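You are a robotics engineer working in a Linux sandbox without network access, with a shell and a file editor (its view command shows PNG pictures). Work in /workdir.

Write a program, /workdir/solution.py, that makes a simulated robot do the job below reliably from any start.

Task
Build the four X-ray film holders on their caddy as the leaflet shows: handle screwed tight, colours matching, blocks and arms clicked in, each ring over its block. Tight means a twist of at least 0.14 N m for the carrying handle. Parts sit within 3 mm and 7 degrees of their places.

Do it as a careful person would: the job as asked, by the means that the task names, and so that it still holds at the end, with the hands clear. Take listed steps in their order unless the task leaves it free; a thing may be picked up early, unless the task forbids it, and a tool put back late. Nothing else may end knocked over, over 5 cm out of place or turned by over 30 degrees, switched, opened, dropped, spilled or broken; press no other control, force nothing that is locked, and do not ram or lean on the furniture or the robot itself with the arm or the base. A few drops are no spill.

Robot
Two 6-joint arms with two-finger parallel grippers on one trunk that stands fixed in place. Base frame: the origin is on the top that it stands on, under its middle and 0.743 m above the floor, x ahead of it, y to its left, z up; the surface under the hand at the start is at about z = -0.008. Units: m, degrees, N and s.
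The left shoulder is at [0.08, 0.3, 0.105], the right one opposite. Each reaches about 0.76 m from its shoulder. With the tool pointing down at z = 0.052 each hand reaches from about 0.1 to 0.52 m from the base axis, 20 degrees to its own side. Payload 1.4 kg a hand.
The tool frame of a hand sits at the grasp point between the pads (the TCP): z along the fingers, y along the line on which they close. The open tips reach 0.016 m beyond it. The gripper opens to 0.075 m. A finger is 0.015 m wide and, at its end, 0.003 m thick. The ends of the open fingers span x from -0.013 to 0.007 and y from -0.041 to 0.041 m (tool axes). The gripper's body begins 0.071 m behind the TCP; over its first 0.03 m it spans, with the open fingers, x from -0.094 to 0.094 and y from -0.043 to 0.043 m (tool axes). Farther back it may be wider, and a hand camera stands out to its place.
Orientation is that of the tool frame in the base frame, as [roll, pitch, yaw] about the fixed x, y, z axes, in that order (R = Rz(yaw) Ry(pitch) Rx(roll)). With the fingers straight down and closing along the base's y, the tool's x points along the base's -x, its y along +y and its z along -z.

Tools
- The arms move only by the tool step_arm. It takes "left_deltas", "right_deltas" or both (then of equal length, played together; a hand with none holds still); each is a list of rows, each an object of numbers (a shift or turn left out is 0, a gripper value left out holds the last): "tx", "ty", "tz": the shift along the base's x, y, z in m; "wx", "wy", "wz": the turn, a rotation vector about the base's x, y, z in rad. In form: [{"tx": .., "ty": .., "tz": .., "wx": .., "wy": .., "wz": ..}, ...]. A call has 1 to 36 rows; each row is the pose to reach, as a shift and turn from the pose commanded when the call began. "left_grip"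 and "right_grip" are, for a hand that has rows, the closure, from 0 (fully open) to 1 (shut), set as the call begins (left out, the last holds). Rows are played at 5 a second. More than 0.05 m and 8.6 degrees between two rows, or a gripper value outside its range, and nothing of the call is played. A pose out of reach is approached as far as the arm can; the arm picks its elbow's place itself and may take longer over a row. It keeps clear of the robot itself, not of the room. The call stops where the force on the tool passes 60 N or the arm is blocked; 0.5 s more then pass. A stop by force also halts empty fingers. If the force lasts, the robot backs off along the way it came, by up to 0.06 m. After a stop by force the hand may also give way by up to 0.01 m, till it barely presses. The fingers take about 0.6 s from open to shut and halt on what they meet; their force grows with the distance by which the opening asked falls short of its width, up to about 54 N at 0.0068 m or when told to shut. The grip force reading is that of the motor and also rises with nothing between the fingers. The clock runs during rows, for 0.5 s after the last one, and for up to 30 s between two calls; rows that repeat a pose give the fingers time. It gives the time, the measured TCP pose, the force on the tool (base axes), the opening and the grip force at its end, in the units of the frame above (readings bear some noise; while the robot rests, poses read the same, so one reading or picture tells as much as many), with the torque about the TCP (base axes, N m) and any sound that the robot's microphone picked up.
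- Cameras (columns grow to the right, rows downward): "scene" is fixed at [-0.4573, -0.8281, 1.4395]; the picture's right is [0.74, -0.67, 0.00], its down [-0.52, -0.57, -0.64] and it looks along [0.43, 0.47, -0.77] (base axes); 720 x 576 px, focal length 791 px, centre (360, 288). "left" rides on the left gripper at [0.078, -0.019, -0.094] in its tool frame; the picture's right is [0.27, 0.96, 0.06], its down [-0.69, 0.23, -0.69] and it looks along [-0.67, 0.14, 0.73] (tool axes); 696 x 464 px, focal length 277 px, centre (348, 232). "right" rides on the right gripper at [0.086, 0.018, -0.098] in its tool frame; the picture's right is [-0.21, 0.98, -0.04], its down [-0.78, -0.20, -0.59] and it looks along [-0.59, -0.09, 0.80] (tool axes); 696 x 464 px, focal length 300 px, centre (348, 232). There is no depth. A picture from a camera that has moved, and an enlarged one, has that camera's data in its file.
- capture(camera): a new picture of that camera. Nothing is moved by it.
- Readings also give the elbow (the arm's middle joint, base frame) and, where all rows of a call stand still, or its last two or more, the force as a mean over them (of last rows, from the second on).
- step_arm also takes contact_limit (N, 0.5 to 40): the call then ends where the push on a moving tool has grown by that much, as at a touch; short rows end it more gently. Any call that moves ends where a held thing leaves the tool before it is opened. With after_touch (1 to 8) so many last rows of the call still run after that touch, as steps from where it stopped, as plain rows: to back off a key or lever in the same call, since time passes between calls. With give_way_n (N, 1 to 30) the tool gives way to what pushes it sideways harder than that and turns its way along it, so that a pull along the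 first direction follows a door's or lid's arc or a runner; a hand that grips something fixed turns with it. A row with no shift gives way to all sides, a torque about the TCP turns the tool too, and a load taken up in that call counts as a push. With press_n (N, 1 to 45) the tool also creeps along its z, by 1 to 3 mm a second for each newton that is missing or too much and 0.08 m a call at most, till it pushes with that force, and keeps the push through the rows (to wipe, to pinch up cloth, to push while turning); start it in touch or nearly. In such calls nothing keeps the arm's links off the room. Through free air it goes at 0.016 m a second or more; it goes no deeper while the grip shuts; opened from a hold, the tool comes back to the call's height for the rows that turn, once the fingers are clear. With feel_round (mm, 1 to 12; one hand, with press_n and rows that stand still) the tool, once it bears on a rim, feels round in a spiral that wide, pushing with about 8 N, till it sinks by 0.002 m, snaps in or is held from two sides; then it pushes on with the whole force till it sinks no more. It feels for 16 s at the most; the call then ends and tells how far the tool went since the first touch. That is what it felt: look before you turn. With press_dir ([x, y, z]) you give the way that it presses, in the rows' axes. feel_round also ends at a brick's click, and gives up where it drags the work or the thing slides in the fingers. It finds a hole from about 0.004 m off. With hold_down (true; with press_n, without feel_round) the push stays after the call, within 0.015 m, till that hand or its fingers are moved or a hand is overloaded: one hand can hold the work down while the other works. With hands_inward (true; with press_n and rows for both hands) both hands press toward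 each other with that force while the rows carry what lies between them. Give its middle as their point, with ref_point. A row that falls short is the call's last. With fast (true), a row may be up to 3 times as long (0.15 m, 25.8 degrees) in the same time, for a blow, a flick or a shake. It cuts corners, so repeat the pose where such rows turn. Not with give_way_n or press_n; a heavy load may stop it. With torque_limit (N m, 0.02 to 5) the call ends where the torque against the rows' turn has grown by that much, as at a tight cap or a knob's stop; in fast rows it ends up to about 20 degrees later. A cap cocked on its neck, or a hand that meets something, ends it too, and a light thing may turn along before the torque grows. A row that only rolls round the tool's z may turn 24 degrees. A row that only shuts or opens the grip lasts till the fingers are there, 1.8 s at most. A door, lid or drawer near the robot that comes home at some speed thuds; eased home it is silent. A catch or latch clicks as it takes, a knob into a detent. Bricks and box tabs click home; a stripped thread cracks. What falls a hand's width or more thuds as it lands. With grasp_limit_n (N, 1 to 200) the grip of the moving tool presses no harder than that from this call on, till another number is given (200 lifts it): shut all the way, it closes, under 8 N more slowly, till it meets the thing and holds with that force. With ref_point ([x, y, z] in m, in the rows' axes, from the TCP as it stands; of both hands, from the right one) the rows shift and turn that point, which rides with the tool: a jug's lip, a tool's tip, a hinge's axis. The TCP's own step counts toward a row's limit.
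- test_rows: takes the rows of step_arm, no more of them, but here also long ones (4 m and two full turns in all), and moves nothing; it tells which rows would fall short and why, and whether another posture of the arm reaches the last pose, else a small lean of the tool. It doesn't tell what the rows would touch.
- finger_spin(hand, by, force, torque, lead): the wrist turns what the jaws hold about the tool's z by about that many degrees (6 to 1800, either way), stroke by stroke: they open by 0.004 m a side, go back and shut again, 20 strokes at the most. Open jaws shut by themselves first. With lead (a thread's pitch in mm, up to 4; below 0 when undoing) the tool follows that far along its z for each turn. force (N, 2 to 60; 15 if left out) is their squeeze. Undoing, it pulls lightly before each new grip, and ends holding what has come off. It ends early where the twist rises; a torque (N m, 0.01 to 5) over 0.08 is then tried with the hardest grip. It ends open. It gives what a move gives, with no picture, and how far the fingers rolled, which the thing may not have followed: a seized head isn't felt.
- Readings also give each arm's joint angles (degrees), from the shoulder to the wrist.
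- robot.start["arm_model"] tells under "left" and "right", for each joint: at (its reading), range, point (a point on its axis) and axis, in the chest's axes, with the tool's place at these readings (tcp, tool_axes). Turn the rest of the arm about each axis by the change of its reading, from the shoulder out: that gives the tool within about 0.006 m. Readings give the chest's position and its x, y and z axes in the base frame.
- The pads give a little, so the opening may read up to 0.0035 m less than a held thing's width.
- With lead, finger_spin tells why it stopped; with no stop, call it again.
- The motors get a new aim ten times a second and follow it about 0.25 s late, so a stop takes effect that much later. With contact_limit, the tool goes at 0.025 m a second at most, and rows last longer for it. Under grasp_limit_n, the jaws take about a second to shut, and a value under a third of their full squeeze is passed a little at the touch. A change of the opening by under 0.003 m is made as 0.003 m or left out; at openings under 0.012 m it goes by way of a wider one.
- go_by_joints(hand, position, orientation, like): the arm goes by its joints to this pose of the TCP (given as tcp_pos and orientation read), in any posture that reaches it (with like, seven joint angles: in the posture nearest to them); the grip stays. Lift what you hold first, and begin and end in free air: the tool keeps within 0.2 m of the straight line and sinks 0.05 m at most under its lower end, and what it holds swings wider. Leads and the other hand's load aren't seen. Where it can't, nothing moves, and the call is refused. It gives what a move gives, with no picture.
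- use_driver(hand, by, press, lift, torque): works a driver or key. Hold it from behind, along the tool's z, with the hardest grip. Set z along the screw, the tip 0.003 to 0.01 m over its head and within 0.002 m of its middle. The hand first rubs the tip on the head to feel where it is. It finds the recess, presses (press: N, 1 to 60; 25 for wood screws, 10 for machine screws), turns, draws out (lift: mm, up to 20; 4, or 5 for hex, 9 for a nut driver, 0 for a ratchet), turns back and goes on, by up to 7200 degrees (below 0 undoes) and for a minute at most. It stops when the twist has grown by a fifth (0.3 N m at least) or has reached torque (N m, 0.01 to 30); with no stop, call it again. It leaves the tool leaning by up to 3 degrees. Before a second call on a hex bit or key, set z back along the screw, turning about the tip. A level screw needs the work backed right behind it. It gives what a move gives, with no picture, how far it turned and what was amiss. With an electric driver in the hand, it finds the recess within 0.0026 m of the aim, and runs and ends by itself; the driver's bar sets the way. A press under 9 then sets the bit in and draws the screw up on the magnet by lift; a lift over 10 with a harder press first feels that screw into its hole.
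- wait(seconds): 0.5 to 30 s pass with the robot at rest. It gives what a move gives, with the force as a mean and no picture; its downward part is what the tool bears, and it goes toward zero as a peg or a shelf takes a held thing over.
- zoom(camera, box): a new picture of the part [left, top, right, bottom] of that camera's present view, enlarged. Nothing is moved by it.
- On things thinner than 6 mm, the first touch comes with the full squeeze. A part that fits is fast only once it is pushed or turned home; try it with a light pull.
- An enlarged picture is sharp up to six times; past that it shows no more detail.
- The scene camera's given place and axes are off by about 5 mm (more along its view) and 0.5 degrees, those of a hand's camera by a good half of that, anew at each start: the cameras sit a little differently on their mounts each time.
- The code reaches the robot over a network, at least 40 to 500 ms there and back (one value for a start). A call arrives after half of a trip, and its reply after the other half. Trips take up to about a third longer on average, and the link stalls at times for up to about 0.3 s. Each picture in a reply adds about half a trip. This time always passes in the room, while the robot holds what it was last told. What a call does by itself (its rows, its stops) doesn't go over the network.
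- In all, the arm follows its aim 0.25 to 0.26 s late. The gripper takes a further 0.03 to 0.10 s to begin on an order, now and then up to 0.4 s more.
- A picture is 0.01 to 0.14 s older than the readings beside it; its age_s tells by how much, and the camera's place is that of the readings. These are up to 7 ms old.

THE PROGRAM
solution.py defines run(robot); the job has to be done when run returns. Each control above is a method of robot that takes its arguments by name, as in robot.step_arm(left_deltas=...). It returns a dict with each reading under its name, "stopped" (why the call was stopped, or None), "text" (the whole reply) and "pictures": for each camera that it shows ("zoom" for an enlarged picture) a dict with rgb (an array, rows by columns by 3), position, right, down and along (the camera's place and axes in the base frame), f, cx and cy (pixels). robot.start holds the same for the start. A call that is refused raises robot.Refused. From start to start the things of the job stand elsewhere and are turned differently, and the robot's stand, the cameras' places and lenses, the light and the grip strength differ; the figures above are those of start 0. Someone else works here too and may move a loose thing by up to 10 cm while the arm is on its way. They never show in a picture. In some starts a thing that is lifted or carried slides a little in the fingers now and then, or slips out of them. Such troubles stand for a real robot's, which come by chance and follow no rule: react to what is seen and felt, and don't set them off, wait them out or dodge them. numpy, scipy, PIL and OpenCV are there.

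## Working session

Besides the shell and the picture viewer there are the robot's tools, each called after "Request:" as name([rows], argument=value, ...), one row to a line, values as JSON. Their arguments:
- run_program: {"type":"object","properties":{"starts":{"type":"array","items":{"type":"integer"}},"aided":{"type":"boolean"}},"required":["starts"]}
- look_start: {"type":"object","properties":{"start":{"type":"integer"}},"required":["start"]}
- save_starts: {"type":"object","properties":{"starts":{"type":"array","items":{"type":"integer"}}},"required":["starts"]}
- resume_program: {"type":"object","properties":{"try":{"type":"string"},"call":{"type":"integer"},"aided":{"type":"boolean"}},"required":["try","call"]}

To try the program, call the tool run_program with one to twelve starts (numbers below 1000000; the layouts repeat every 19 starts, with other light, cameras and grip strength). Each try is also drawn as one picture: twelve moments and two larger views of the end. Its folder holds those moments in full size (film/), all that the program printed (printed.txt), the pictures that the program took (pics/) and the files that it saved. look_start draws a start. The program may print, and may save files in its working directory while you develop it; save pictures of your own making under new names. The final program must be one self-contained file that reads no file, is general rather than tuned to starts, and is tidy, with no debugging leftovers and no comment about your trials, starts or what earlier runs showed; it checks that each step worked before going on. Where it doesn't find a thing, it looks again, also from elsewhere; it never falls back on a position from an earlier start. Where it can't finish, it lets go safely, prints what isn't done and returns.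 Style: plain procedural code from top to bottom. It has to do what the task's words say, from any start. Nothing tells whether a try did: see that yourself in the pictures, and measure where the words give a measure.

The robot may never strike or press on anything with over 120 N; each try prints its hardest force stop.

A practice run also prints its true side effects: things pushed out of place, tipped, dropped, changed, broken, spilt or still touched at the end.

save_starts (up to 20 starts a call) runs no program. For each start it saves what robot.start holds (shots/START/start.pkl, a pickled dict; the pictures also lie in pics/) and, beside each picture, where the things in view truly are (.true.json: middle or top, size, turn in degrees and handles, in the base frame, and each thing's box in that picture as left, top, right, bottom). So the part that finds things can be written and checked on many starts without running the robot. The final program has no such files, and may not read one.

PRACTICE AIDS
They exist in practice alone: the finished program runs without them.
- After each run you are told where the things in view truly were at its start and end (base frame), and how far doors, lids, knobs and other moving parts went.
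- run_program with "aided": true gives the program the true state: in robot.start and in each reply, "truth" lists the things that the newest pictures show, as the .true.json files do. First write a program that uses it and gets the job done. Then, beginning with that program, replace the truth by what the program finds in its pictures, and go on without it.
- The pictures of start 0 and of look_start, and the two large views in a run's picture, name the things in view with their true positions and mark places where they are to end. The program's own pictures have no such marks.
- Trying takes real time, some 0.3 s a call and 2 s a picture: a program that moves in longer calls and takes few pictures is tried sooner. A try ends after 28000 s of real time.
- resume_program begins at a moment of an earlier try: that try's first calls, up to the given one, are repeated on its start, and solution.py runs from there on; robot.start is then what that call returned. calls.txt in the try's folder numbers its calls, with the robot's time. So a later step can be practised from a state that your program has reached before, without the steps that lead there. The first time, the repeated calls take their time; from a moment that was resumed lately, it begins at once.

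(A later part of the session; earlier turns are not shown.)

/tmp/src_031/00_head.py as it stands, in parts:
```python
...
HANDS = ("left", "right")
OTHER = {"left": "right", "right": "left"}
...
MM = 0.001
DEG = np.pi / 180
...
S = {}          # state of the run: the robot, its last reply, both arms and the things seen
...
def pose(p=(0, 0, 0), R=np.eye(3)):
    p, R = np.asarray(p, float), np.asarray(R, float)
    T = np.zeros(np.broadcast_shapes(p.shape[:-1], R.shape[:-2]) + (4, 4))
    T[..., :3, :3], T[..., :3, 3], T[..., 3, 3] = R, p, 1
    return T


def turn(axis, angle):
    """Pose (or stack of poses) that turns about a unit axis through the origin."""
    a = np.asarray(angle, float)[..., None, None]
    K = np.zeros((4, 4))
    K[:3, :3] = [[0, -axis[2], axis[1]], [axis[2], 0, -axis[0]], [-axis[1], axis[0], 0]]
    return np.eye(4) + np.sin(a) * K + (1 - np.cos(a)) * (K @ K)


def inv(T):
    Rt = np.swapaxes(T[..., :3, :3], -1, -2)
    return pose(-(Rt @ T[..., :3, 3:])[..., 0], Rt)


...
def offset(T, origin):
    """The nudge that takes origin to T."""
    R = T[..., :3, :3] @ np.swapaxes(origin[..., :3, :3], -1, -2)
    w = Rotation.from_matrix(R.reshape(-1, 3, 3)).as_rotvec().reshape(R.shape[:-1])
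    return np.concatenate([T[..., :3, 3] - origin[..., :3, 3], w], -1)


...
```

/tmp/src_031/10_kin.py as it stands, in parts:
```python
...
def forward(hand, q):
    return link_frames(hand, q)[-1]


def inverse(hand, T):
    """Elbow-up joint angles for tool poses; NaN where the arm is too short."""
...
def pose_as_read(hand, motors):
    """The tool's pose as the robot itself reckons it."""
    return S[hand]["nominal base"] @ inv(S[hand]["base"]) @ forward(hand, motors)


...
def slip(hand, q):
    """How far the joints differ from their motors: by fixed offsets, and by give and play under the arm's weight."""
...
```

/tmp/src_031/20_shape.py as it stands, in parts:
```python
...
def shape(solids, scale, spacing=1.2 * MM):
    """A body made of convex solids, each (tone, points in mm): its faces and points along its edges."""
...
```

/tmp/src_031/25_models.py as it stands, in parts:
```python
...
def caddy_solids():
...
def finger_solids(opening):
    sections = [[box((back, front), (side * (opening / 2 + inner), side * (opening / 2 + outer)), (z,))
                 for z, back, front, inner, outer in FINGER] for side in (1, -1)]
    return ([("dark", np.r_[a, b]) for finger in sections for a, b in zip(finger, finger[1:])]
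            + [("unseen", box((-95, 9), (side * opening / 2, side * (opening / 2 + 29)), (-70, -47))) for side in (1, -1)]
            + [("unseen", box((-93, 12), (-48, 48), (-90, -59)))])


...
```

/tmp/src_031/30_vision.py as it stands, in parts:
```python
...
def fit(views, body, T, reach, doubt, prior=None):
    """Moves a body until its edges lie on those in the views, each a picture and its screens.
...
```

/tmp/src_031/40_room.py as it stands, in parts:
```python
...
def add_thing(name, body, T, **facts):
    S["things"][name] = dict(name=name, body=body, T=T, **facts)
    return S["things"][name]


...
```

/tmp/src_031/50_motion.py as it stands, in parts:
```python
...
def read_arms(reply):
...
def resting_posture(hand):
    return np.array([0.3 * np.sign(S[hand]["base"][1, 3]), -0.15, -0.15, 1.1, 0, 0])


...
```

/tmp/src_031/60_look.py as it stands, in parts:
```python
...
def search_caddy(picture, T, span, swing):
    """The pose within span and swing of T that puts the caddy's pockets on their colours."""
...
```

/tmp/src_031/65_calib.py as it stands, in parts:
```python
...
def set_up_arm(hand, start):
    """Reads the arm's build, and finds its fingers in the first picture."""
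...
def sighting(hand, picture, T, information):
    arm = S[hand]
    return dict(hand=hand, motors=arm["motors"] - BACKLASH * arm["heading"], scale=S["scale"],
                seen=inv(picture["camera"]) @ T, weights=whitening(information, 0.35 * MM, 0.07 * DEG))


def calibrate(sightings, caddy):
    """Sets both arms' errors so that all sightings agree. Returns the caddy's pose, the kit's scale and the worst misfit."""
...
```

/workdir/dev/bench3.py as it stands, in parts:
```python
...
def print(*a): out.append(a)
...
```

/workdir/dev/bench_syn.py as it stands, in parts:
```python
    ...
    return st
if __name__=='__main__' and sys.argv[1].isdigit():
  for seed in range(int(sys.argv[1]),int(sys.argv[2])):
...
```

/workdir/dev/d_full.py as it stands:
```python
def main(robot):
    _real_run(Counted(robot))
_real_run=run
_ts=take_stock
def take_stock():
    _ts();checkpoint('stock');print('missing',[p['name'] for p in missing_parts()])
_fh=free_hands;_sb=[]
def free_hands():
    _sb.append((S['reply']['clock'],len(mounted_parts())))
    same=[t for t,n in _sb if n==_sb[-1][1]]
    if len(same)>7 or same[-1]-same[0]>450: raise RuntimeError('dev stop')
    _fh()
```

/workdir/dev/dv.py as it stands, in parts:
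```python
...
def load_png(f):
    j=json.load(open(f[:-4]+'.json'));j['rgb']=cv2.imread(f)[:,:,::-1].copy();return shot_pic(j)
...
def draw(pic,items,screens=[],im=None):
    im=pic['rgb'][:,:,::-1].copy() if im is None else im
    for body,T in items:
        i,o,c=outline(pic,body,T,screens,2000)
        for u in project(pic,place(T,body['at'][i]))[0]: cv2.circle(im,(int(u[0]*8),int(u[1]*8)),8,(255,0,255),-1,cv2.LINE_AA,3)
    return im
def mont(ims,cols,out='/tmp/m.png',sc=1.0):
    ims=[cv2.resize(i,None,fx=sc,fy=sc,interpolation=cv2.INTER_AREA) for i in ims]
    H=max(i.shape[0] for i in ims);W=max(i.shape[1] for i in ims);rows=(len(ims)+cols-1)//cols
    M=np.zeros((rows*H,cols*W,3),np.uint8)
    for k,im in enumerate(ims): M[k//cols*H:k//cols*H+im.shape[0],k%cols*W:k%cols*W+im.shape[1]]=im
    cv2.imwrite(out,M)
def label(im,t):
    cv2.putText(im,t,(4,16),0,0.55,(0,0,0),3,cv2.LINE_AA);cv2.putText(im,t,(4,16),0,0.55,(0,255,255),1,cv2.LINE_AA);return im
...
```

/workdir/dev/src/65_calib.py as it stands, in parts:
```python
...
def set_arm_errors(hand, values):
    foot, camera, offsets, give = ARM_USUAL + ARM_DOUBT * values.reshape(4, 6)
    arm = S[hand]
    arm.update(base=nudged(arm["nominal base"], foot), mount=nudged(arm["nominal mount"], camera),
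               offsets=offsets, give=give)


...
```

View /tmp/m.png

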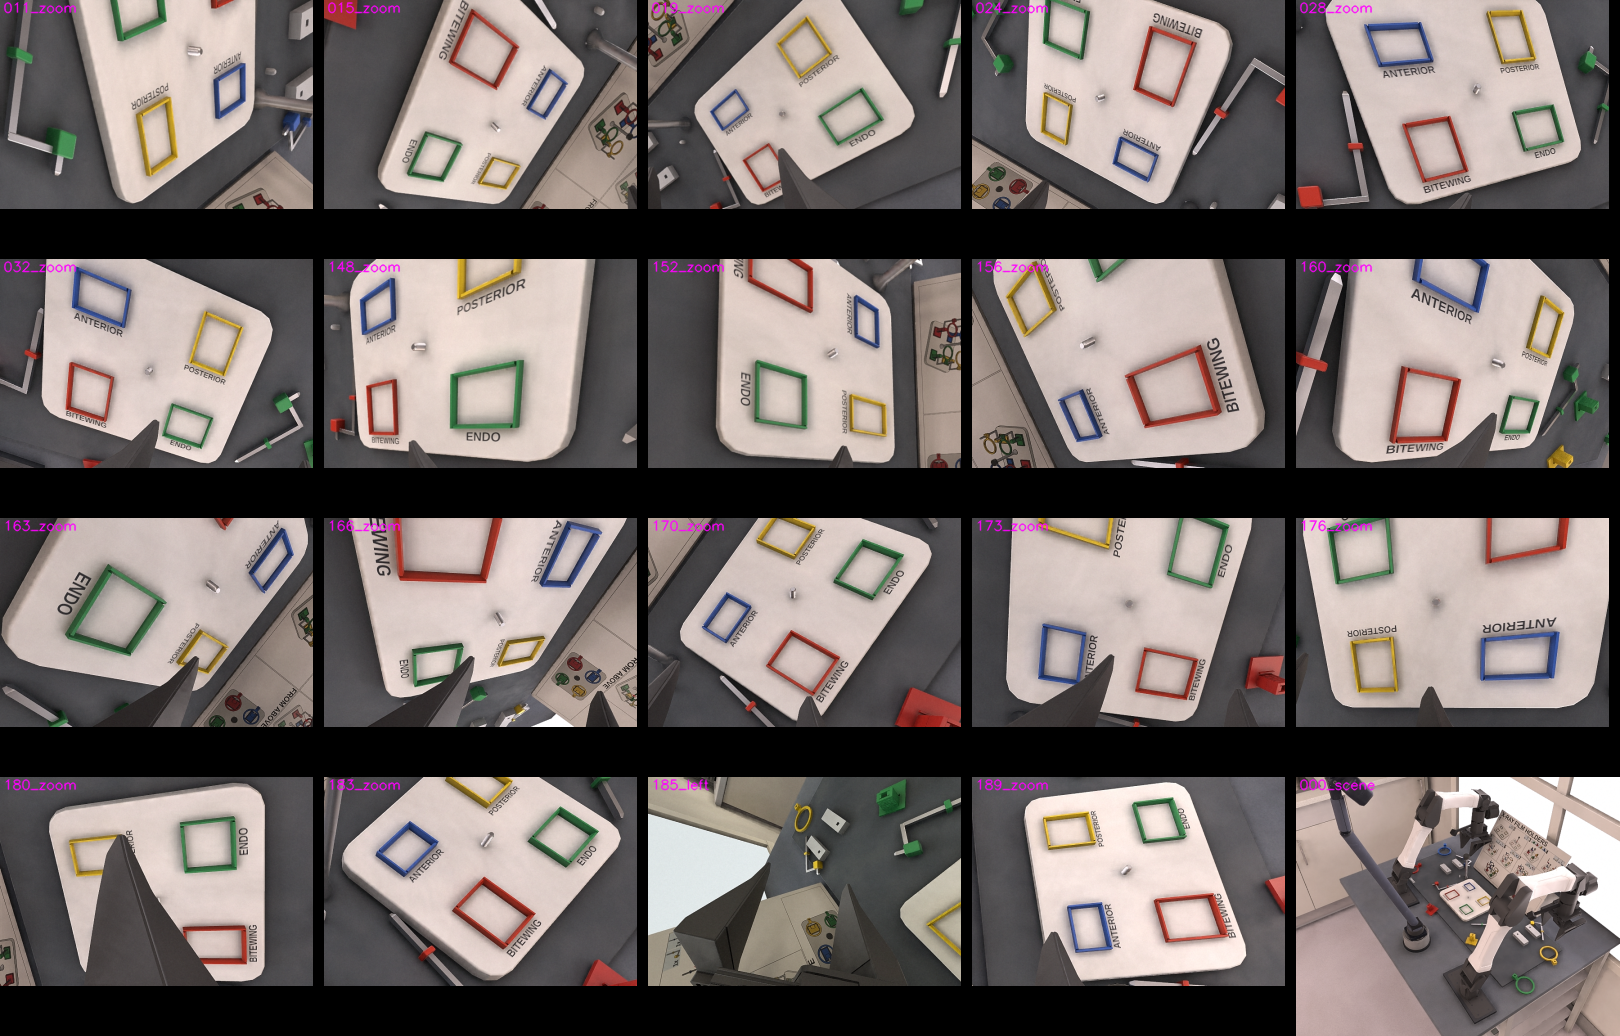

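```bash
cd /workdir/dev && ./mk d_full.py
```

```text
(no output)
```

Request:
run_program(starts=[24], aided=true)

```text
start 24: the program ran to its end; ended at 201 s after 110 calls; force stops 0; side effects: none; picture: runs/034_start24/film.png
truly, at the start (base frame, m): blue aiming ring middle [0.374, 0.466, 0.005], turned 58.0 degrees; yellow aiming ring middle [0.403, -0.318, 0.005], turned -104.0 degrees; red aiming ring middle [0.173, 0.41, 0.005], turned 7.0 degrees; green aiming ring middle [0.241, -0.365, 0.002], turned 109.0 degrees; carrying handle middle [0.36, 0.23, 0.064], turned -149.0 degrees; blue aiming arm middle [0.405, 0.342, 0.005], turned -153.0 degrees; yellow bite block middle [0.183, -0.113, 0.014], turned 42.0 degrees; yellow aiming arm middle [0.438, -0.197, 0.005], turned -34.0 degrees; red bite block middle [0.123, 0.117, 0.011], turned -75.0 degrees; red aiming arm middle [0.248, 0.229, 0.005], turned 85.0 degrees; green aiming arm middle [0.279, -0.048, 0.005], turned -121.0 degrees; holder caddy middle [0.29, 0.095, 0.011], turned -86.0 degrees; leaflet middle [0.546, 0.085, 0.123], turned -86.0 degrees; film holder work board middle [0.292, 0.067, 0.002], turned -86.0 degrees
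truly, at the end (base frame, m): blue aiming ring middle [0.374, 0.466, 0.005], turned 58.0 degrees; yellow aiming ring middle [0.403, -0.318, 0.005], turned -104.0 degrees; red aiming ring middle [0.173, 0.41, 0.005], turned 7.0 degrees; green aiming ring middle [0.241, -0.365, 0.002], turned 109.0 degrees; carrying handle middle [0.36, 0.23, 0.064], turned -149.0 degrees; blue bite block middle [0.191, 0.467, 0.008], turned 88.0 degrees; blue aiming arm middle [0.405, 0.342, 0.005], turned -153.0 degrees; yellow aiming arm middle [0.438, -0.197, 0.005], turned -34.0 degrees; red bite block middle [0.123, 0.117, 0.011], turned -75.0 degrees; red aiming arm middle [0.248, 0.229, 0.005], turned 85.0 degrees; green bite block middle [0.28, -0.13, 0.014], turned 47.0 degrees; green aiming arm middle [0.279, -0.048, 0.005], turned -121.0 degrees; leaflet middle [0.546, 0.085, 0.123], turned -86.0 degrees; holder caddy middle [0.29, 0.095, 0.011], turned -86.0 degrees
```

```bash
cd /workdir/dev && cut -c1-150 ../runs/034_start24/log.txt | tr -s ' '
```

```text
 5 6 4 sync left
 6 9 6 sync right
 10 13 9 cal 1 [287.05 90.57 16.49] 0.9700 1.7
 14 18 12 cal 2 [301.44 98.85 10.41] 0.9924 1.5
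 19 27 15 cal 3 [301.67 99.28 9.8 ] 0.9924 1.5
 26 36 19 cal 4 [285.26 95.7 13.33] 0.9888 1.9
 32 45 22 cal 5 [283.75 94.66 12.93] 0.9890 3.0
 38 55 26 cal 6 [280.97 94.45 20.81] 0.9820 4.5
 44 55 26 fit ['handle'] 0.83 0.00 [347.9 230.18 5.75] up [-0.01 0. 1. ]
 49 64 28 fit ['handle'] 0.91 0.00 [347.73 227.06 9.52] up [0.02 0.01 1. ]
 54 70 30 fit ['handle'] 0.76 0.00 [347.75 226.95 9.48] up [0.02 0.01 1. ]
 57 73 33 fit ['blue arm'] 0.20 0.16 [304.59 399.3 49.06] up [-0.99 0.15 -0.06]
 58 73 34 fit ['blue block'] 0.16 0.16 [356.98 417.53 15.72] up [ 0.08 -0.99 -0.12]
 59 73 35 fit ['blue arm'] 0.98 0.41 [393.9 297.08 17.12] up [-0.06 -1. -0.01]
 60 73 36 fit ['green arm'] 0.98 0.32 [317.03 -52.8 17.92] up [-0.07 1. -0.01]
 61 73 37 fit ['red arm'] 0.87 0.28 [197.44 246.69 15.03] up [-0.07 -1. 0.02]
 63 73 38 fit ['yellow block'] 0.99 0.42 [ 180.59 -116.15 6.87] up [ 0.01 -0.01 1. ]
 66 81 41 fit ['blue ring'] 0.98 0.90 [381.07 497.14 11.76] up [ 0. -0.02 1. ]
 67 81 42 fit ['red ring'] 0.16 0.15 [162.53 363.04 12.53] up [-0.63 0.77 -0.06]
 69 81 43 fit ['red block'] 0.49 0.31 [128.34 137.93 27.17] up [ 0.21 0.89 -0.41]
 73 87 46 fit ['green block'] 1.00 0.46 [ 263.48 -133.51 3.36] up [-0.01 0.01 1. ]
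 74 87 47 fit ['green ring'] 0.14 0.07 [286.58 -62.76 15.59] up [-0.53 -0.85 0.01]
 75 87 48 fit ['red block'] 0.90 0.64 [108.09 111.24 5.12] up [-0.04 -0.19 0.98]
 76 87 49 fit ['yellow arm'] 0.31 0.21 [311.57 78.15 57.9 ] up [-0.96 -0.26 0.09]
 77 87 50 fit ['yellow arm'] 0.24 0.24 [345.28 62.84 50.12] up [-0.28 0.94 -0.18]
 78 87 51 fit ['yellow arm'] 0.93 0.34 [ 429.1 -153.43 9.36] up [-0.07 1. 0.01]
 79 87 52 fit ['yellow ring'] 0.02 0.00 [ 422.06 -143.66 16.16] up [-0.52 0.86 -0.01]
 83 95 55 fit ['blue block'] 0.99 0.85 [162.51 459.28 18.87] up [ 0.3 -0.95 -0.06]
 84 95 56 fit ['red ring'] 0.98 0.85 [196.52 408.17 8.14] up [ 0.01 -0. 1. ]
 91 106 60 fit ['yellow ring'] 0.97 0.91 [ 392.11 -346.06 7.77] up [ 0. -0. 1.]
 95 110 63 fit ['green ring'] 0.95 0.86 [ 228.64 -323.02 6.47] up [ 0.12 -0.02 0.99]
 98 113 66 fit ['green ring'] 0.97 0.86 [ 227.92 -323.42 5.99] up [ 0.11 -0.02 0.99]
 99 113 67 fit ['yellow ring'] 0.97 0.90 [ 391. -343.61 5.21] up [-0.01 -0. 1. ]
 105 120 72 fit ['green ring'] 0.05 0.05 [ 226.52 -329.93 13.03] up [ 0.11 0.01 -0.99]
 108 124 75 fit ['green ring'] 0.94 0.83 [ 229.07 -324.59 8.12] up [ 0.11 -0.03 0.99]
 111 128 78 cal 7 [282.66 95.11 16.36] 0.9881 4.8
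 117 137 81 cal 8 [282.67 95.12 15.3 ] 0.9892 4.9
 125 149 85 cal 9 [282.75 97.1 11.5 ] 0.9900 8.6
 125 149 85 cal 1 [281.03 101.27 20.51] 0.9700 1.9
 133 162 90 cal 2 [266.21 108.66 37.48] 0.8837 4.0
 137 166 93 cal 3 [262.4 89.74 16.99] 0.9761 5.5
 142 174 97 cal 4 [262.16 90.48 -2.81] 0.9793 10.3
 142 174 97 cal 1 [263.69 84.43 15.06] 0.9700 1.8
 147 179 100 cal 2 [259.2 90.42 13.48] 1.0066 2.5
 151 186 103 cal 3 [258.89 90.32 18.71] 0.9953 2.7
 156 191 106 cal 4 [258.47 90.55 20.11] 0.9921 2.8
 161 196 109 cal 5 [258.46 90.8 34.12] 1.0001 6.7
 161 196 109 Gave up because the caddy was not seen well enough
 161 196 109 Not fitted: handle, green block, red block, yellow block, blue block, yellow arm, blue arm, green arm, red arm, yellow ring, blue ring, 
```

```bash
cd /workdir/dev && cat rp.py; ls ../runs/034_start24; python3 - <<'EOF'
import pickle,numpy as np
np.set_printoptions(precision=2,suppress=True,linewidth=200)
for r in pickle.load(open('/workdir/runs/034_start24/rec.pkl','rb')):
    if r[1]=='left': print(r[0],np.degrees(r[3]),np.degrees(r[2]-r[3]),r[4])
EOF
```

```text
# replay helpers: load_run(dir, checkpoint tag) -> sets S, returns {call: picture record}; get(P,n) -> picture, sets arm, held part and things' poses
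exec(open('/workdir/dev/dv.py').read())
U=np.repeat([1000,57.3],3)
def load_run(d,which=-1):
    d='/workdir/runs/'+d;cps=sorted(glob.glob(d+'/S_*.pkl'))
    cams=pickle.load(open(d+'/cams.pkl','rb')) if os.path.exists(d+'/cams.pkl') else pickle.load(open(cps[-1],'rb'))['cams']
    S.clear();S.update(pickle.load(open(cps[which] if isinstance(which,int) else [c for c in cps if which in c][0],'rb')))
    fs=sorted((f for f in glob.glob(d+'/pics/*.png') if '/000_' not in f),key=lambda f:int(f.split('/')[-1].split('_')[0]))
    return {n:(f,)+cams[n] for n,f in zip(sorted(cams)[-len(fs):],fs)}
def get(P,n):
    f,h,q,cam,op=P[n][:5];p=load_png(f);p.update(camera=cam,h=h,n=n,wide='zoom' not in f);S[h].update(q=q,opening=op);S[OTHER[h]]['q']=resting_posture(OTHER[h])
    if len(P[n])>5:
        held,Ts=P[n][5:];S[OTHER[h]]['held']=None;S[h]['held']=held and S['things'][held[0]]
        if held: S[h]['held']['in_hand']=held[1]
        for k,T in Ts.items(): S['things'][k]['T']=T
    return p
calls.txt
cams.pkl
film
film.png
log.txt
ov
pics
printed.txt
rec.pkl
solution.py
texts.txt
1 [ -0.64  14.43 -16.73  77.27  -0.43   0.18] [ 0.1  -0.78 -0.57 -0.49 -0.08  0.01] [-1.    0.3  -1.9   0.03  0.11  0.01]
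3 [16.83 -8.59 -9.6  63.4  -0.39  0.6 ] [ 0.36 -0.41  0.56 -0.74  0.38 -0.6 ] [ 2.6   0.6   2.9   0.01  0.07 -0.02]
17 [ -3.29 -14.02  10.58  82.9  -11.14  -2.41] [-0.43 -0.37  0.61  0.35 -0.35 -0.1 ] [ 1.2  -0.1  -0.7   0.11 -0.06  0.02]
20 [-118.51  -38.64   39.06   78.89   43.1   103.2 ] [-0.23 -0.25  0.64 -0.32  0.67  0.76] [-0.8  -1.7   3.    0.05  0.12  0.06]
23 [-77.69 -50.98  35.44  60.88  35.23 -98.38] [ 0.56 -0.19  0.46 -0.68 -0.34 -0.28] [-2.4  -0.5   0.8   0.09  0.03 -0.02]
24 [ -74.1   -52.21   37.78   59.21   34.21 -111.18] [-0.16  0.1   0.27 -0.27  0.07 -0.91] [-2.3  -1.6   2.2   0.12 -0.06  0.01]
27 [ -41.69  -45.28   34.93   65.46   30.89 -112.9 ] [-0.28  0.19 -0.58  0.57  0.02 -0.47] [-0.2  -0.4  -1.9  -0.06 -0.04  0.01]
29 [-26.77 -14.34  12.13  68.98  29.23   1.05] [ 0.11  0.36 -0.57  0.43 -0.56  0.37] [-2.3   0.8  -1.7   0.03 -0.09  0.09]
31 [-75.16 -31.5   16.17  83.27  26.11 -31.71] [-0.5  -0.32  0.39  0.61 -0.38 -0.46] [ 1.   -1.5   2.2  -0.03 -0.08 -0.05]
39 [ 10.93 -19.79  19.29  75.43   8.8   63.83] [ 0.55  0.71 -0.67 -0.14 -0.32  0.4 ] [-1.2  -0.4  -0.7   0.02  0.01  0.02]
44 [-43.3   -7.81   8.91  57.75 -11.52  85.7 ] [-0.45  0.39 -0.54 -0.24 -0.44  0.38] [ 1.6  -0.5   1.    0.12  0.06  0.05]
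53 [-59.85 -31.7   24.16  83.28  24.92 110.51] [-0.22 -0.11  0.35  0.57  0.63  0.51] [ 0.9  -0.8   1.7  -0.09  0.07  0.  ]
57 [ 17.29 -10.78  -7.21  56.39   2.47   2.61] [ 0.24  0.39 -0.73 -0.52 -0.16 -0.4 ] [-1.3  -2.5  -2.4   0.08  0.08  0.02]
83 [  26.31  -53.41   68.42   50.44  -45.72 -111.42] [ 0.71 -0.3   0.7  -0.06 -0.98  0.31] [ 0.8   2.1   2.2   0.07  0.05 -0.04]
86 [  26.18  -53.31   67.84   51.38  -45.7  -111.6 ] [-0.06 -0.17 -0.76  0.47  0.03  0.13] [-0.7   1.6  -2.9   0.05 -0.14 -0.05]
87 [-26.68 -48.67  51.72  34.22 -11.38  68.43] [-0.04  0.16  0.68 -0.84 -0.47  0.64] [-0.7   2.6  -0.2  -0.05 -0.03  0.07]
88 [-40.15 -48.42  62.12  24.06 -11.12 104.62] [ 0.08 -0.14  0.25 -0.09 -0.49  0.65] [1.2  2.6  2.1  0.08 0.11 0.05]
91 [-78.6   33.78  -5.62  80.61  37.6   27.92] [ 0.    0.81 -0.93  0.68  0.55 -0.26] [ 0.8   5.2  -0.9  -0.05  0.1  -0.03]
94 [-78.57  33.71  -5.61  80.95  37.52  27.98] [-0.04 -0.49 -0.5   0.78 -0.02 -0.2 ] [-0.3   3.8  -1.2  -0.05 -0.01  0.02]
95 [ -55.02   25.44  -10.98   85.27   31.31 -103.38] [ 0.25 -0.82  0.74 -0.15 -0.34 -0.58] [ 1.6  -5.7   3.1   0.05 -0.01 -0.01]
98 [ -10.51   -2.5    21.69   83.96  -32.49 -113.  ] [ 0.23 -0.82  0.58 -0.54 -0.66 -0.62] [ 2.8  -1.5   1.4   0.08  0.01 -0.04]
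101 [-60.39 -24.8   36.58  39.2   11.79 -11.08] [-0.34 -0.12  0.11 -0.29  0.45  0.26] [ 0.7  -2.4   1.9   0.07  0.13  0.03]
104 [-35.19  15.22   1.07  73.55 -21.18 111.33] [ 0.23  0.28 -0.07  0.3  -0.6   0.68] [-0.3  -0.5  -0.4   0.06 -0.05  0.03]
107 [-30.26  43.58 -49.54  79.28 -38.63 -21.52] [ 0.22  0.69 -0.58  3.74 -0.67 -0.34] [-10.5    3.6   -5.2   -0.07  -0.37  -0.03]
110 [16.87 -7.58 -5.41 52.5   2.04  1.2 ] [ 0.25 -0.75  0.54 -0.61  0.3   0.17] [ 0.7  -0.7  -0.9  -0.01  0.02 -0.04]
```

Request:
save_starts(starts=[24])

```text
shots/24: start.pkl, pics/000_scene.true.json, pics/000_right.true.json, pics/000_left.true.json
```

```bash
cd /workdir/dev && head -30 dv.py | cut -c1-220; ls ../runs/034_start24/pics/*.png | wc -l
```

```text
import glob,json,pickle,time,sys,os
for f in sorted(glob.glob('/workdir/dev/src/*.py')): exec(compile(open(f).read(),f,'exec'))
np.set_printoptions(precision=2,suppress=True,linewidth=200)
def load_png(f):
    j=json.load(open(f[:-4]+'.json'));j['rgb']=cv2.imread(f)[:,:,::-1].copy();return shot_pic(j)
def shot_pic(j,T=None):
    if T is None:
        R=Rotation.from_matrix(np.array([j['right'],j['down'],j['along']]).T).as_matrix();T=pose(j['position'],R)
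    p=prepared(j,T);p['rgb']=j['rgb'];return p
def draw(pic,items,screens=[],im=None):
    im=pic['rgb'][:,:,::-1].copy() if im is None else im
    for body,T in items:
        i,o,c=outline(pic,body,T,screens,2000)
        for u in project(pic,place(T,body['at'][i]))[0]: cv2.circle(im,(int(u[0]*8),int(u[1]*8)),8,(255,0,255),-1,cv2.LINE_AA,3)
    return im
def mont(ims,cols,out='/tmp/m.png',sc=1.0):
    ims=[cv2.resize(i,None,fx=sc,fy=sc,interpolation=cv2.INTER_AREA) for i in ims]
    H=max(i.shape[0] for i in ims);W=max(i.shape[1] for i in ims);rows=(len(ims)+cols-1)//cols
    M=np.zeros((rows*H,cols*W,3),np.uint8)
    for k,im in enumerate(ims): M[k//cols*H:k//cols*H+im.shape[0],k%cols*W:k%cols*W+im.shape[1]]=im
    cv2.imwrite(out,M)
def label(im,t):
    cv2.putText(im,t,(4,16),0,0.55,(0,0,0),3,cv2.LINE_AA);cv2.putText(im,t,(4,16),0,0.55,(0,255,255),1,cv2.LINE_AA);return im
def truth(start):
    d={}
    for c in ('scene','left','right'):
        for t in json.load(open(f'/workdir/shots/{start}/pics/000_{c}.true.json'))['things']: d[t['name']]=t
    return d
def fit_dims(build,par,free,obs,rounds=5,reach=1.2e-3,soft=3.0):
    """obs: list of dict(key,views,T,scale); build(par,key)->solids. Edge points follow the two nearest collinear corners."""
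71
```

```bash
cd /workdir/dev && cat > c24.py <<'EOF'
exec(open('/workdir/dev/dv.py').read())
d='/workdir/runs/034_start24'
start=pickle.load(open('/workdir/shots/24/start.pkl','rb'))
S.update(things={},scale=0.99,clicked=False)
for h in HANDS: set_up_arm(h,start)
read_arms(start)
add_thing("caddy", shape(caddy_solids(), S["scale"]), None, lost=False)
cams=pickle.load(open(d+'/cams.pkl','rb'));rec=pickle.load(open(d+'/rec.pkl','rb'))
fs=sorted((f for f in glob.glob(d+'/pics/*.png') if '/000_' not in f),key=lambda f:int(f.split('/')[-1].split('_')[0]))
P={n:(f,)+cams[n] for n,f in zip(sorted(cams)[-len(fs):],fs)}
if os.path.exists('/tmp/c24.pkl'): SG=pickle.load(open('/tmp/c24.pkl','rb'))
else:
    SG={};ims=[];T0=pose([.283,.095,.015])@turn(Z,4*DEG)
    for n in (9,12,15,19,22,26,78,81,85,90,93,97,100,103,106,109):
        f,h,q,cam,op=P[n][:5];p=load_png(f);p['camera']=cam;w=load_png(P[n-1][0]);w['camera']=cam
        S[h]['q']=q;S[OTHER[h]]['q']=resting_posture(OTHER[h]);body=S['things']['caddy']['body']
        scr=[(shape(finger_solids(75),1.,1.),cam@inv(S[h]['mount']),3*MM)]
        T,sh,_=fit([(w,scr)],body,search_caddy(w,T0,.11,30*DEG),8*MM,[.03]*3+[.2]*3)
        T,sh,inf=fit([(p,scr)],body,T,3*MM,[.03]*3+[.2]*3)
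        r=[r for r in rec if r[0]<n and r[1]==h][-1];S[h]['motors']=r[3];S[h]['heading']=np.zeros(6)
        SG[n]=sighting(h,p,T,inf);print(n,h,'%.2f'%sh,offset(T,T0)*np.repeat([1000,57.3],3))
        ims.append(label(draw(p,[(body,T)],scr),str(n)))
    mont(ims,4,sc=.55);pickle.dump(SG,open('/tmp/c24.pkl','wb'))
_ls=least_squares
def least_squares(f,*a,**k):
    r=_ls(f,*a,**k);S['res']=f(r.x);return r
def report(ns):
    sg=[SG[n] for n in ns];T,s,w=calibrate(sg,pose([.283,.095,.015])@turn(Z,4*DEG));print(ns,T[:3,3]*1000,s,w);r=S['res']
    for k in range(2): print(HANDS[k],r[24*k:24*k+24].round(1))
    i=53
    for h in HANDS:
        print(h,'fingers',r[i:i+6].round(1));i+=6
        for n in ns:
            if SG[n]['hand']==h:
                s_=SG[n];m=s_['motors'];seen=s_['seen'].copy();seen[:3,3]*=s/s_['scale']
                print(n,(m/DEG).round(),r[i:i+6].round(1),(offset(forward(h,m+slip(h,m))@S[h]['mount']@seen,T)*np.repeat([1000,57.3],3)).round(1));i+=6
if __name__=='__main__':
    report([9,12,15,78,81,19,22,26,85,90,93,97,100,103,106])
EOF
python3 c24.py
```

```text
9 right 0.99 [ -7.69  -6.3  -18.45  -2.11   3.06   1.36]
12 right 0.97 [ 15.46 -10.78  -9.26  -3.32   0.08   2.4 ]
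15 right 1.00 [19.3   5.15 -3.86  0.28 -0.2   0.44]
19 left 0.98 [25.32  6.04  0.3   2.05 -6.53 -0.38]
22 left 1.00 [ 3.51 -7.46  0.75 -1.67  0.36  1.09]
26 left 1.00 [ 6.04 -2.13 -4.2   0.6   0.02  0.49]
78 right 0.99 [ 0.06  2.24  0.88 -0.05  0.1   1.12]
81 right 1.00 [-0.32  1.4  -0.03  0.21  0.07  0.99]
85 left 0.99 [ 6.32  2.31  8.48 -1.39  0.23  0.19]
90 left 1.00 [-16.35  -3.74   3.93  -0.09  -0.06   2.34]
93 left 1.00 [-20.72  -7.52   7.09  -1.17  -0.05  -0.93]
97 left 1.00 [-29.5    1.65  -1.19   2.     1.29  -0.87]
100 left 0.97 [-15.31  -4.6   -0.45  -0.16  -2.7   -2.35]
103 left 0.99 [-23.43  -4.19   1.44   0.73   0.03  -0.36]
106 left 1.00 [-24.87  -3.15   3.93  -0.12   0.37  -0.55]
109 left 1.00 [-10.1   -4.73   7.06   0.08  -0.    -0.71]
[9, 12, 15, 78, 81, 19, 22, 26, 85, 90, 93, 97, 100, 103, 106] [281.95  95.31  15.33] 0.975523790854387 21.272920717640382
left [ 1.9  0.4 -0.8 -1.5  0.3  0.  -0.5  0.1 -0.2 -0.8 -1.2 -1.7  1.2  0.6  3.9  2.  -1.9  0.3 -0.   3.6  1.1  2.1 -0.2  0. ]
right [-1.9 -0.4  0.8 -0.1  0.1 -0.   0.5  0.  -0.1 -0.8 -1.1  0.2 -0.4 -1.7  0.1 -1.3  1.5  0.8 -0.  -1.   1.   1.2  0.3  0. ]
left fingers [-2.1  3.9 -4.9 -0.2  0.1 -0.4]
19 [ -3. -14.  11.  83. -11.  -2.] [-0.9  8.3  0.6 -2.  -3.  -2.7] [-0.4  3.3  1.2 -0.1 -0.2 -0.2]
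22 [-119.  -39.   39.   79.   43.  103.] [10.1 -8.4  1.9 -0.9  1.7  1.9] [ 4.  -3.2 -0.7 -0.2  0.1  0.1]
26 [ -74.  -52.   38.   59.   34. -111.] [19.1  2.9 -5.1  6.5  6.9  1. ] [ 8.   1.2 -4.8  0.7  0.1  0.2]
85 [  26.  -53.   68.   50.  -46. -111.] [21.3  6.5  2.5 -2.6 -5.8 -2.1] [ 7.9  2.   0.8 -0.5 -0.6 -0.2]
90 [-40. -48.  62.  24. -11. 105.] [-7.1 -0.4  0.3  3.2 -1.3 -5.7] [-2.5 -0.2  0.1  0.4 -0.2 -0.5]
93 [-79.  34.  -6.  81.  38.  28.] [-13.4  -7.8  -1.3  -1.5   1.5   1. ] [-4.9 -2.8 -0.2 -0.2  0.2  0. ]
97 [ -55.   25.  -11.   85.   31. -103.] [-13.8  -5.9  -0.6   0.9   2.6   4.6] [-5.1 -2.4  0.3 -0.1  0.2  0.4]
100 [ -11.   -3.   22.   84.  -32. -113.] [-11.7   5.7   4.6  -0.4   3.3   2. ] [-4.2  2.1  1.9 -0.2  0.3  0.2]
103 [-60. -25.  37.  39.  12. -11.] [-5.2  2.2 -0.9  0.6 -2.6 -1.9] [-2.   0.8 -0.1  0.1 -0.3 -0.1]
106 [-35.  15.   1.  74. -21. 111.] [ 3.5 -2.4 -2.1 -3.1  1.4  2.3] [ 1.3 -0.8 -0.7 -0.3  0.2  0.3]
right fingers [-2.2 -0.3  1.8 -0.1 -0.  -0.1]
9 [-2.  2.  5. 83. 53. -7.] [-1.5 -3.6  0.8  0.5 -0.5 -0.1] [-0.6 -2.2  1.6 -0.1  0.2 -0. ]
12 [ 80.  11.  -8.  66. -34. 109.] [-0.9 -0.   1.  -1.2 -1.6 -0.1] [-0.4  0.   0.6 -0.1 -0.2 -0. ]
15 [  80.   31.  -30.   78.  -25. -104.] [ 1.   1.3 -0.1 -0.   0.3  0.2] [ 0.4  0.5 -0.  -0.1  0.1  0. ]
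78 [ 36. -33.  68.  -3.  14. 108.] [0.2 1.1 0.1 0.1 0.4 0.8] [ 0.1  0.4 -0.1  0.   0.   0.1]
81 [  80.  -20.   60.    0.  -30. -108.] [ 0.7  0.8 -2.4  0.5  1.5 -0.8] [ 0.3  0.4 -1.2  0.2  0.2  0. ]
```

```bash
cd /workdir/dev && python3 - <<'EOF'
__name__='x'
exec(open('c24.py').read())
R=[9,12,15,78,81];L=[19,22,26,85,90,93,97,100,103,106,109]
T0=pose([.283,.095,.015])@turn(Z,4*DEG)
for use in ([19,90,93,97,100,103,106],[93,97,100,103,106],[19,22,26,85],[22,26,85]):
    T,s,w=calibrate([SG[n] for n in R+use],T0);print(use,T[:3,3]*1000,s,w,S['res'][:24].round(1),S['res'][53:59].round(1))
    for n in L:
        s_=SG[n];m=s_['motors'];seen=s_['seen'].copy();seen[:3,3]*=s/s_['scale'];h='left';q=m+slip(h,m)
        qq=inverse(h,T@inv(seen)@inv(S[h]['mount']))
        print(' ',n,n in use,(m/DEG).round(),(offset(forward(h,q)@S[h]['mount']@seen,T)*np.repeat([1000,57.3],3)).round(1),((qq-q)/DEG).round(1))
for n in L+R:
    h=SG[n]['hand'];p=load_png(P[n][0]);print(n,(offset(pose_as_read(h,SG[n]['motors'])@S[h]['nominal mount'],p['camera'])*np.repeat([1000,57.3],3)).round(1))
EOF
```

```text
[19, 90, 93, 97, 100, 103, 106] [281.6   96.26  13.83] 0.9915453086065144 3.5455239176683406 [ 2.   0.9 -1.6 -1.8  0.9 -0.   0.1 -0.4  0.5 -0.6 -0.7  0.2  1.3 -1.2  0.8  2.5 -1.6 -0.  -0.  -0.5  0.5 -0.6  1.3 -0. ] [ 0.6 -0.1  1.  -0.  -0.1  0. ]
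  19 True [ -3. -14.  11.  83. -11.  -2.] [ 0.2 -0.3 -0.2  0.  -0.  -0.3] [ 0.1 -0.2  0.1  0.1  0.  -0.2]
  22 False [-119.  -39.   39.   79.   43.  103.] [13.7 -3.3  1.3 -1.   0.2  0.1] [-6.2  3.8 -1.4  3.8 -0.3 -8. ]
  26 False [ -74.  -52.   38.   59.   34. -111.] [15.4  2.3 -2.9  0.2  0.1  0.2] [-11.3   1.7  -1.9   6.4   6.4 -11. ]
  85 False [  26.  -53.   68.   50.  -46. -111.] [14.7  0.1  2.2 -0.5 -0.7 -0.2] [ 3.7 -2.8 -0.3  7.4 -0.2  5.4]
  90 True [-40. -48.  62.  24. -11. 105.] [ 0.2 -0.5 -0.3  0.4 -0.1 -0.3] [ 0.3 -0.5  0.2  0.1 -0.3 -0.2]
  93 True [-79.  34.  -6.  81.  38.  28.] [-0.8 -0.4  0.4 -0.4 -0.  -0.1] [ 0.2  0.4 -0.3  0.2  0.   0. ]
  97 True [ -55.   25.  -11.   85.   31. -103.] [ 0.2 -0.5  0.1 -0.3  0.1  0.3] [-0.2  0.1 -0.   0.1  0.2 -0. ]
  100 True [ -11.   -3.   22.   84.  -32. -113.] [-0.7  0.4  0.9 -0.2  0.1  0.2] [-0.3  0.1 -0.1 -0.3  0.2 -0.2]
  103 True [-60. -25.  37.  39.  12. -11.] [ 0.7  0.2  0.4  0.1 -0.   0. ] [-0.1 -0.1  0.2 -0.1 -0.  -0.1]
  106 True [-35.  15.   1.  74. -21. 111.] [ 0.1  1.1 -1.  -0.1  0.2  0.2] [-0.4 -0.  -0.3  0.1  0.2 -0.2]
  109 False [-30.  44. -50.  79. -39. -22.] [14.5  0.5  1.1  0.1  0.4 -0.1] [-1.  -6.3 10.7 -5.8  0.3 -1.4]
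[93, 97, 100, 103, 106] [280.95  96.63  13.46] 0.9924246069555435 2.6671199923636375 [ 2.   0.9 -1.5 -0.7  0.8  0.   0.1 -0.3  0.5 -0.6 -0.9  0.1  1.2 -1.9  1.2  2.5 -1.8 -0.   0.   0.2  0.3 -0.3  1.1  0. ] [ 0.5  0.   0.8 -0.  -0.1 -0. ]
  19 False [ -3. -14.  11.  83. -11.  -2.] [ 1.  -1.4 -0.3  0.2 -0.3 -0.4] [ 0.7 -0.1  0.1  0.3 -0.2  0.3]
  22 False [-119.  -39.   39.   79.   43.  103.] [13.8 -2.6 -1.2 -0.7  0.4  0. ] [-6.9  4.1 -1.7  4.3  0.  -9.1]
  26 False [ -74.  -52.   38.   59.   34. -111.] [15.6  1.9 -4.3  0.3  0.1  0. ] [-11.8   1.7  -2.2   7.    6.8 -11.8]
  85 False [  26.  -53.   68.   50.  -46. -111.] [15.3 -0.5  1.3 -0.1 -0.9 -0.3] [ 4.9 -2.1 -0.5  8.3 -0.6  6.8]
  90 False [-40. -48.  62.  24. -11. 105.] [ 0.2 -1.1 -1.1  0.5 -0.1 -0.6] [ 0.4 -0.8  0.2  0.3 -0.3 -0.5]
  93 True [-79.  34.  -6.  81.  38.  28.] [-0.7 -0.1  0.1 -0.3  0.1 -0.2] [ 0.1  0.4 -0.4  0.3  0.1 -0.1]
  97 True [ -55.   25.  -11.   85.   31. -103.] [ 0.2 -0.5  0.3 -0.2  0.   0.2] [-0.1  0.1  0.   0.   0.1  0. ]
  100 True [ -11.   -3.   22.   84.  -32. -113.] [-0.5  0.1  0.8  0.  -0.   0.1] [ 0.   0.2 -0.  -0.1  0.   0.2]
  103 True [-60. -25.  37.  39.  12. -11.] [ 1.  -0.2 -0.3  0.2 -0.1 -0.2] [-0.1 -0.2  0.1  0.1  0.1 -0.4]
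  106 True [-35.  15.   1.  74. -21. 111.] [ 0.1  0.5 -0.7 -0.   0.1  0.1] [-0.2 -0.1 -0.1  0.   0.1 -0.1]
  109 False [-30.  44. -50.  79. -39. -22.] [15.  -0.   1.7  0.2  0.2 -0.2] [-0.8 -6.3 11.  -5.9  0.1 -1.4]
[19, 22, 26, 85] [282.1   97.34  10.63] 0.9896797817092226 9.189974999104075 [ 1.2  1.8 -0.2  1.2 -1.1 -0.  -0.3  0.4 -0.   0.9 -2.3 -1.9 -0.9  0.4  2.9  2.  -1.5 -1.1 -0.  -0.3 -1.4 -0.7 -1.   0. ] [-2.2  3.7 -4.2 -0.1  0.  -0.3]
  19 True [ -3. -14.  11.  83. -11.  -2.] [-2.8  0.3  1.7  0.6 -0.2  0.1] [ 0.9  0.7  0.4 -0.7 -0.6  1. ]
  22 True [-119.  -39.   39.   79.   43.  103.] [-2.  -0.3  0.1 -0.4 -0.1  0.1] [ 1.6 -0.4 -0.1 -0.6 -0.4  2.3]
  26 True [ -74.  -52.   38.   59.   34. -111.] [ 3.8 -0.1 -2.8  0.1 -0.4 -0. ] [-1.   0.5 -1.2  1.4  0.3 -1.3]
  85 True [  26.  -53.   68.   50.  -46. -111.] [ 1.7  1.   0.9 -0.4  0.8 -0.3] [-0.3 -3.2  0.8  0.9  0.2 -0.8]
  90 False [-40. -48.  62.  24. -11. 105.] [-16.6  -0.1  -2.4   1.2   1.7  -1. ] [ 3.1  1.3  0.8 -3.7 -1.3  1.6]
  93 False [-79.  34.  -6.  81.  38.  28.] [-15.1  -3.1  -1.4  -0.5  -1.6  -0.4] [ 3.1  0.2 -1.2 -0.4 -0.1  3.8]
  97 False [ -55.   25.  -11.   85.   31. -103.] [-9.7 -3.2 -0.7  0.6 -2.5 -0.2] [ 3.1  1.5 -2.5  0.1 -1.4  3.9]
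  100 False [ -11.   -3.   22.   84.  -32. -113.] [-14.4   7.8  -1.7   2.7   0.8  -0.3] [ 1.5  2.2 -0.8 -1.3 -2.   2.4]
  103 False [-60. -25.  37.  39.  12. -11.] [-13.2  -0.   -1.1   0.1   0.2  -0.3] [ 2.9  1.4 -0.8 -1.1 -1.2  2.3]
  106 False [-35.  15.   1.  74. -21. 111.] [-13.9   0.9   0.3   2.3   1.    0.1] [ 2.3  0.2 -0.3 -1.  -1.1  2.6]
  109 False [-30.  44. -50.  79. -39. -22.] [-2.1 -2.9  3.1  1.7  1.3 -0.1] [ 1.  -4.3  7.1 -4.1 -1.   1. ]
[22, 26, 85] [286.95  97.56  13.25] 0.9898714434291531 2.745671559612477 [ 1.2  1.  -1.2  0.2  0.6 -0.  -0.  -0.2  0.4  1.  -1.3  0.6  0.2 -1.5  0.9  2.7 -1.5 -0.6  0.   0.2  0.7  1.2 -1.3  0. ] [-0.5 -1.4  0.   0.1 -0.1  0.1]
  19 False [ -3. -14.  11.  83. -11.  -2.] [-15.8  -3.7   1.8   0.3   0.2  -0.3] [ 1.7  2.6 -1.3 -1.3 -0.4  1.4]
  22 True [-119.  -39.   39.   79.   43.  103.] [-0.7  0.3  1.1 -0.3  0.2  0.2] [ 0.4  0.1  0.3 -0.5 -0.   0.7]
  26 True [ -74.  -52.   38.   59.   34. -111.] [ 0.9 -0.1 -1.1  0.1 -0.1 -0.1] [-0.2  0.1 -0.4  0.4  0.  -0.4]
  85 True [  26.  -53.   68.   50.  -46. -111.] [-0.  -0.   0.4  0.2  0.  -0.1] [ 0.3 -0.   0.2 -0.  -0.2  0.2]
  90 False [-40. -48.  62.  24. -11. 105.] [-17.9  -0.7  -1.7   1.1   0.8  -0.6] [ 4.9  2.7  0.  -3.3 -3.3  2.8]
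  93 False [-79.  34.  -6.  81.  38.  28.] [-19.6  -1.    2.    0.1  -0.1  -0.2] [ 3.   0.4 -0.4 -1.9  1.1  3.2]
  97 False [ -55.   25.  -11.   85.   31. -103.] [-14.6  -2.9   1.7   0.2  -0.8  -0.3] [ 2.6  1.6 -2.  -0.6  0.   2.8]
  100 False [ -11.   -3.   22.   84.  -32. -113.] [-17.7   2.8  -0.4   1.5   0.5  -0.1] [ 1.5  3.3 -2.3 -0.5 -0.8  2.2]
  103 False [-60. -25.  37.  39.  12. -11.] [-17.6  -2.7   0.6   0.1   0.4  -0.4] [ 4.1  1.3 -0.3 -1.8 -1.7  3.3]
  106 False [-35.  15.   1.  74. -21. 111.] [-19.    2.3   1.3   1.4   0.8  -0.2] [ 2.1  2.1 -2.5 -0.2 -0.5  2.1]
  109 False [-30.  44. -50.  79. -39. -22.] [-5.5 -3.3  5.   0.8  0.9 -0.2] [ 1.  -1.9  3.8 -2.5 -0.4  0.9]
19 [ 0.2  0.1  0.3 -0.  -0.2 -0. ]
22 [-0.3 -0.3  0.4 -0.1  0.1  0.2]
26 [-0.3  0.1  0.1  0.  -0.  -0. ]
85 [-0.2 -0.1  1.2  0.2 -0.2  0. ]
90 [-0.4  0.1  0.1  0.   0.1  0.1]
93 [-0.2 -0.2  0.5  0.1 -0.  -0. ]
97 [-0.2 -0.4  0.8 -0.1 -0.1 -0.1]
100 [-0.   0.3  0.3  0.  -0.1  0. ]
103 [-0.4 -0.1  0.1 -0.1 -0.   0. ]
106 [ 0.1 -0.1  0.1  0.1 -0.  -0. ]
109 [ 0.   0.3  0.1 -0.  -0.  -0.1]
9 [ 0.1  0.1 -0.1 -0.2 -0.2  0. ]
12 [ 0.5 -0.1 -0.2 -0.   0.   0. ]
15 [ 0.3 -0.4 -0.   0.1 -0.1 -0. ]
78 [-0.   0.3  0.2  0.1  0.   0.1]
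81 [ 0.3 -0.5 -0.5  0.3  0.1 -0.2]
```

```bash
cd /workdir/dev && python3 - <<'EOF'
import pickle,re
st=pickle.load(open('/workdir/shots/24/start.pkl','rb'))
print(st['arm_model']['left']);print({k:v for k,v in st.items() if k.startswith(('left','chest'))})
t=open('/workdir/runs/034_start24/texts.txt').read().split('== ')
for b in t:
    if b.split('\n')[0] in('17','20','88'): print(b[:900])
EOF
```

```text
{'at': [0.55, 25.06, 0.0, 78.41, 77.02, 89.47, -0.19], 'range': [[-148.0, 173.0], [-88.0, 118.0], [0.0, 0.0], [2.0, 175.0], [-88.0, 88.0], [2.0, 178.0], [-118.0, 118.0]], 'point': [[0.06, 0.3, -0.0409], [0.08, 0.2998, 0.0], [0.08, 0.2998, 0.0], [0.1918, 0.2987, 0.2392], [0.444, 0.2963, 0.2404], [0.4829, 0.296, 0.1661], [0.4431, 0.296, 0.1311]], 'axis': [[0.0, 0.0, -1.0], [0.0095, 1.0, 0.0], [0.0, 0.0, 0.0], [0.0095, 1.0, 0.0], [0.0095, 1.0, 0.0], [0.9999, -0.0095, -0.0087], [0.0088, 0.0092, 0.9999]], 'slides': [False, False, False, False, False, False, False], 'tcp': [0.3979, 0.2954, 0.0005], 'tool_axes': [[-0.9999, 0.0128, 0.0087], [0.0127, 0.9999, -0.0093], [-0.0088, -0.0092, -0.9999]]}
{'left_tcp_pos': [0.3978, 0.2954, 0.1053], 'left_orientation': [-179.5, -0.5, 179.3], 'left_wrist_force': [-0.8, -0.8, -0.9], 'left_torque': [0.01, 0.02, 0.02], 'left_opening': 0.075, 'left_grasp_force': 0.0, 'left_joint angles': [0.5, 25.1, 0.0, 78.4, 77.0, 89.5, -0.2], 'left_elbow': [0.1919, 0.2988, 0.3439], 'chest position': [-0.0001, -0.0001, 0.1049], 'chest axes': [[1.0, 0.0, 0.0], [0.0, 1.0, 0.0], [0.0, 0.0, 1.0]]}
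17
clock: 36.3
left_tcp_pos: [0.2547, 0.2547, 0.1948]
left_orientation: [-168.4, 10.0, 179.1]
left_wrist_force: [1.2, -0.1, -0.7]
left_torque: [0.11, -0.06, 0.02]
left_opening: 0.075
left_grasp_force: 0.0
left_joint angles: [3.3, -14.0, 0.0, 100.7, 82.9, 78.9, 2.4]
left_elbow: [0.016, 0.3032, 0.3608]
right_tcp_pos: [0.3649, -0.4, 0.2862]
right_orientation: [-176.0, 40.6, 165.5]
right_wrist_force: [1.9, 0.5, 2.6]
right_torque: [-0.04, 0.03, 0.01]
right_opening: 0.075
right_grasp_force: 0.1
right_joint angles: [-16.6, -8.3, 0.0, 80.9, 66.8, 92.6, -1.6]
right_elbow: [0.043, -0.2953, 0.3659]
left joints allow a turn about the tool's z of: [130.0, -120.0]
chest position: [-0.0001, -0.0001, 0.1049]
chest axes: [[1.0, 0.0, 0.0], [0.0, 1.0, 0.0], [0.0, 0.0, 1.0]]

20
clock: 44.8
left_tcp_pos: [0.1198, 0.1066, 0.2079]
left_orientation: [177.8, -44.1, -36.6]
left_wrist_force: [-0.8, -1.7, 3.0]
left_torque: [0.05, 0.12, 0.06]
left_opening: 0.075
left_grasp_force: 0.1
left_joint angles: [118.5, -38.6, 0.0, 129.1, 78.9, 133.1, -103.2]
left_elbow: [0.129, 0.427, 0.3108]
right_tcp_pos: [0.3649, -0.3999, 0.2862]
right_orientation: [-176.0, 40.6, 165.5]
right_wrist_force: [1.3, 0.0, 2.0]
right_torque: [-0.05, 0.06, 0.02]
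right_opening: 0.075
right_grasp_force: 0.0
right_joint angles: [-16.6, -8.3, 0.0, 80.9, 66.8, 92.6, -1.6]
right_elbow: [0.043, -0.2953, 0.3659]
left joints allow a turn about the tool's z of: [10.0, -250.0]
chest position: [-0.0001, -0.0001, 0.1049]
chest axes: [[1.0, 0.0, 0.0], [0.0, 1.0, 0.0], [0.0, 0.0, 1.0]]

88
clock: 161.6
left_tcp_pos: [0.2768, 0.1296, 0.1389]
left_orientation: [127.1, -4.9, 32.2]
left_wrist_force: [1.2, 2.6, 2.1]
left_torque: [0.08, 0.11, 0.05]
left_opening: 0.075
left_grasp_force: 0.1
left_joint angles: [40.1, -48.5, 0.0, 152.1, 24.1, 78.9, -104.6]
left_elbow: [-0.076, 0.4149, 0.2799]
right_tcp_pos: [0.3633, -0.4043, 0.2874]
right_orientation: [-176.2, 41.4, 164.9]
right_wrist_force: [-1.8, 0.9, -4.3]
right_torque: [-0.08, -0.05, 0.01]
right_opening: 0.075
right_grasp_force: 0.0
right_joint angles: [-17.6, -9.0, 0.0, 81.6, 66.0, 92.2, -1.9]
right_elbow: [0.04, -0.2941, 0.3661]
left joints allow a turn about the tool's z of: [10.0, -240.0]
chest position: [-0.0001, -0.0001, 0.1049]
chest axes: [[1.0, 0.0, 0.0], [0.0, 1.0, 0.0], [0.0, 0.0, 1.0]]
```

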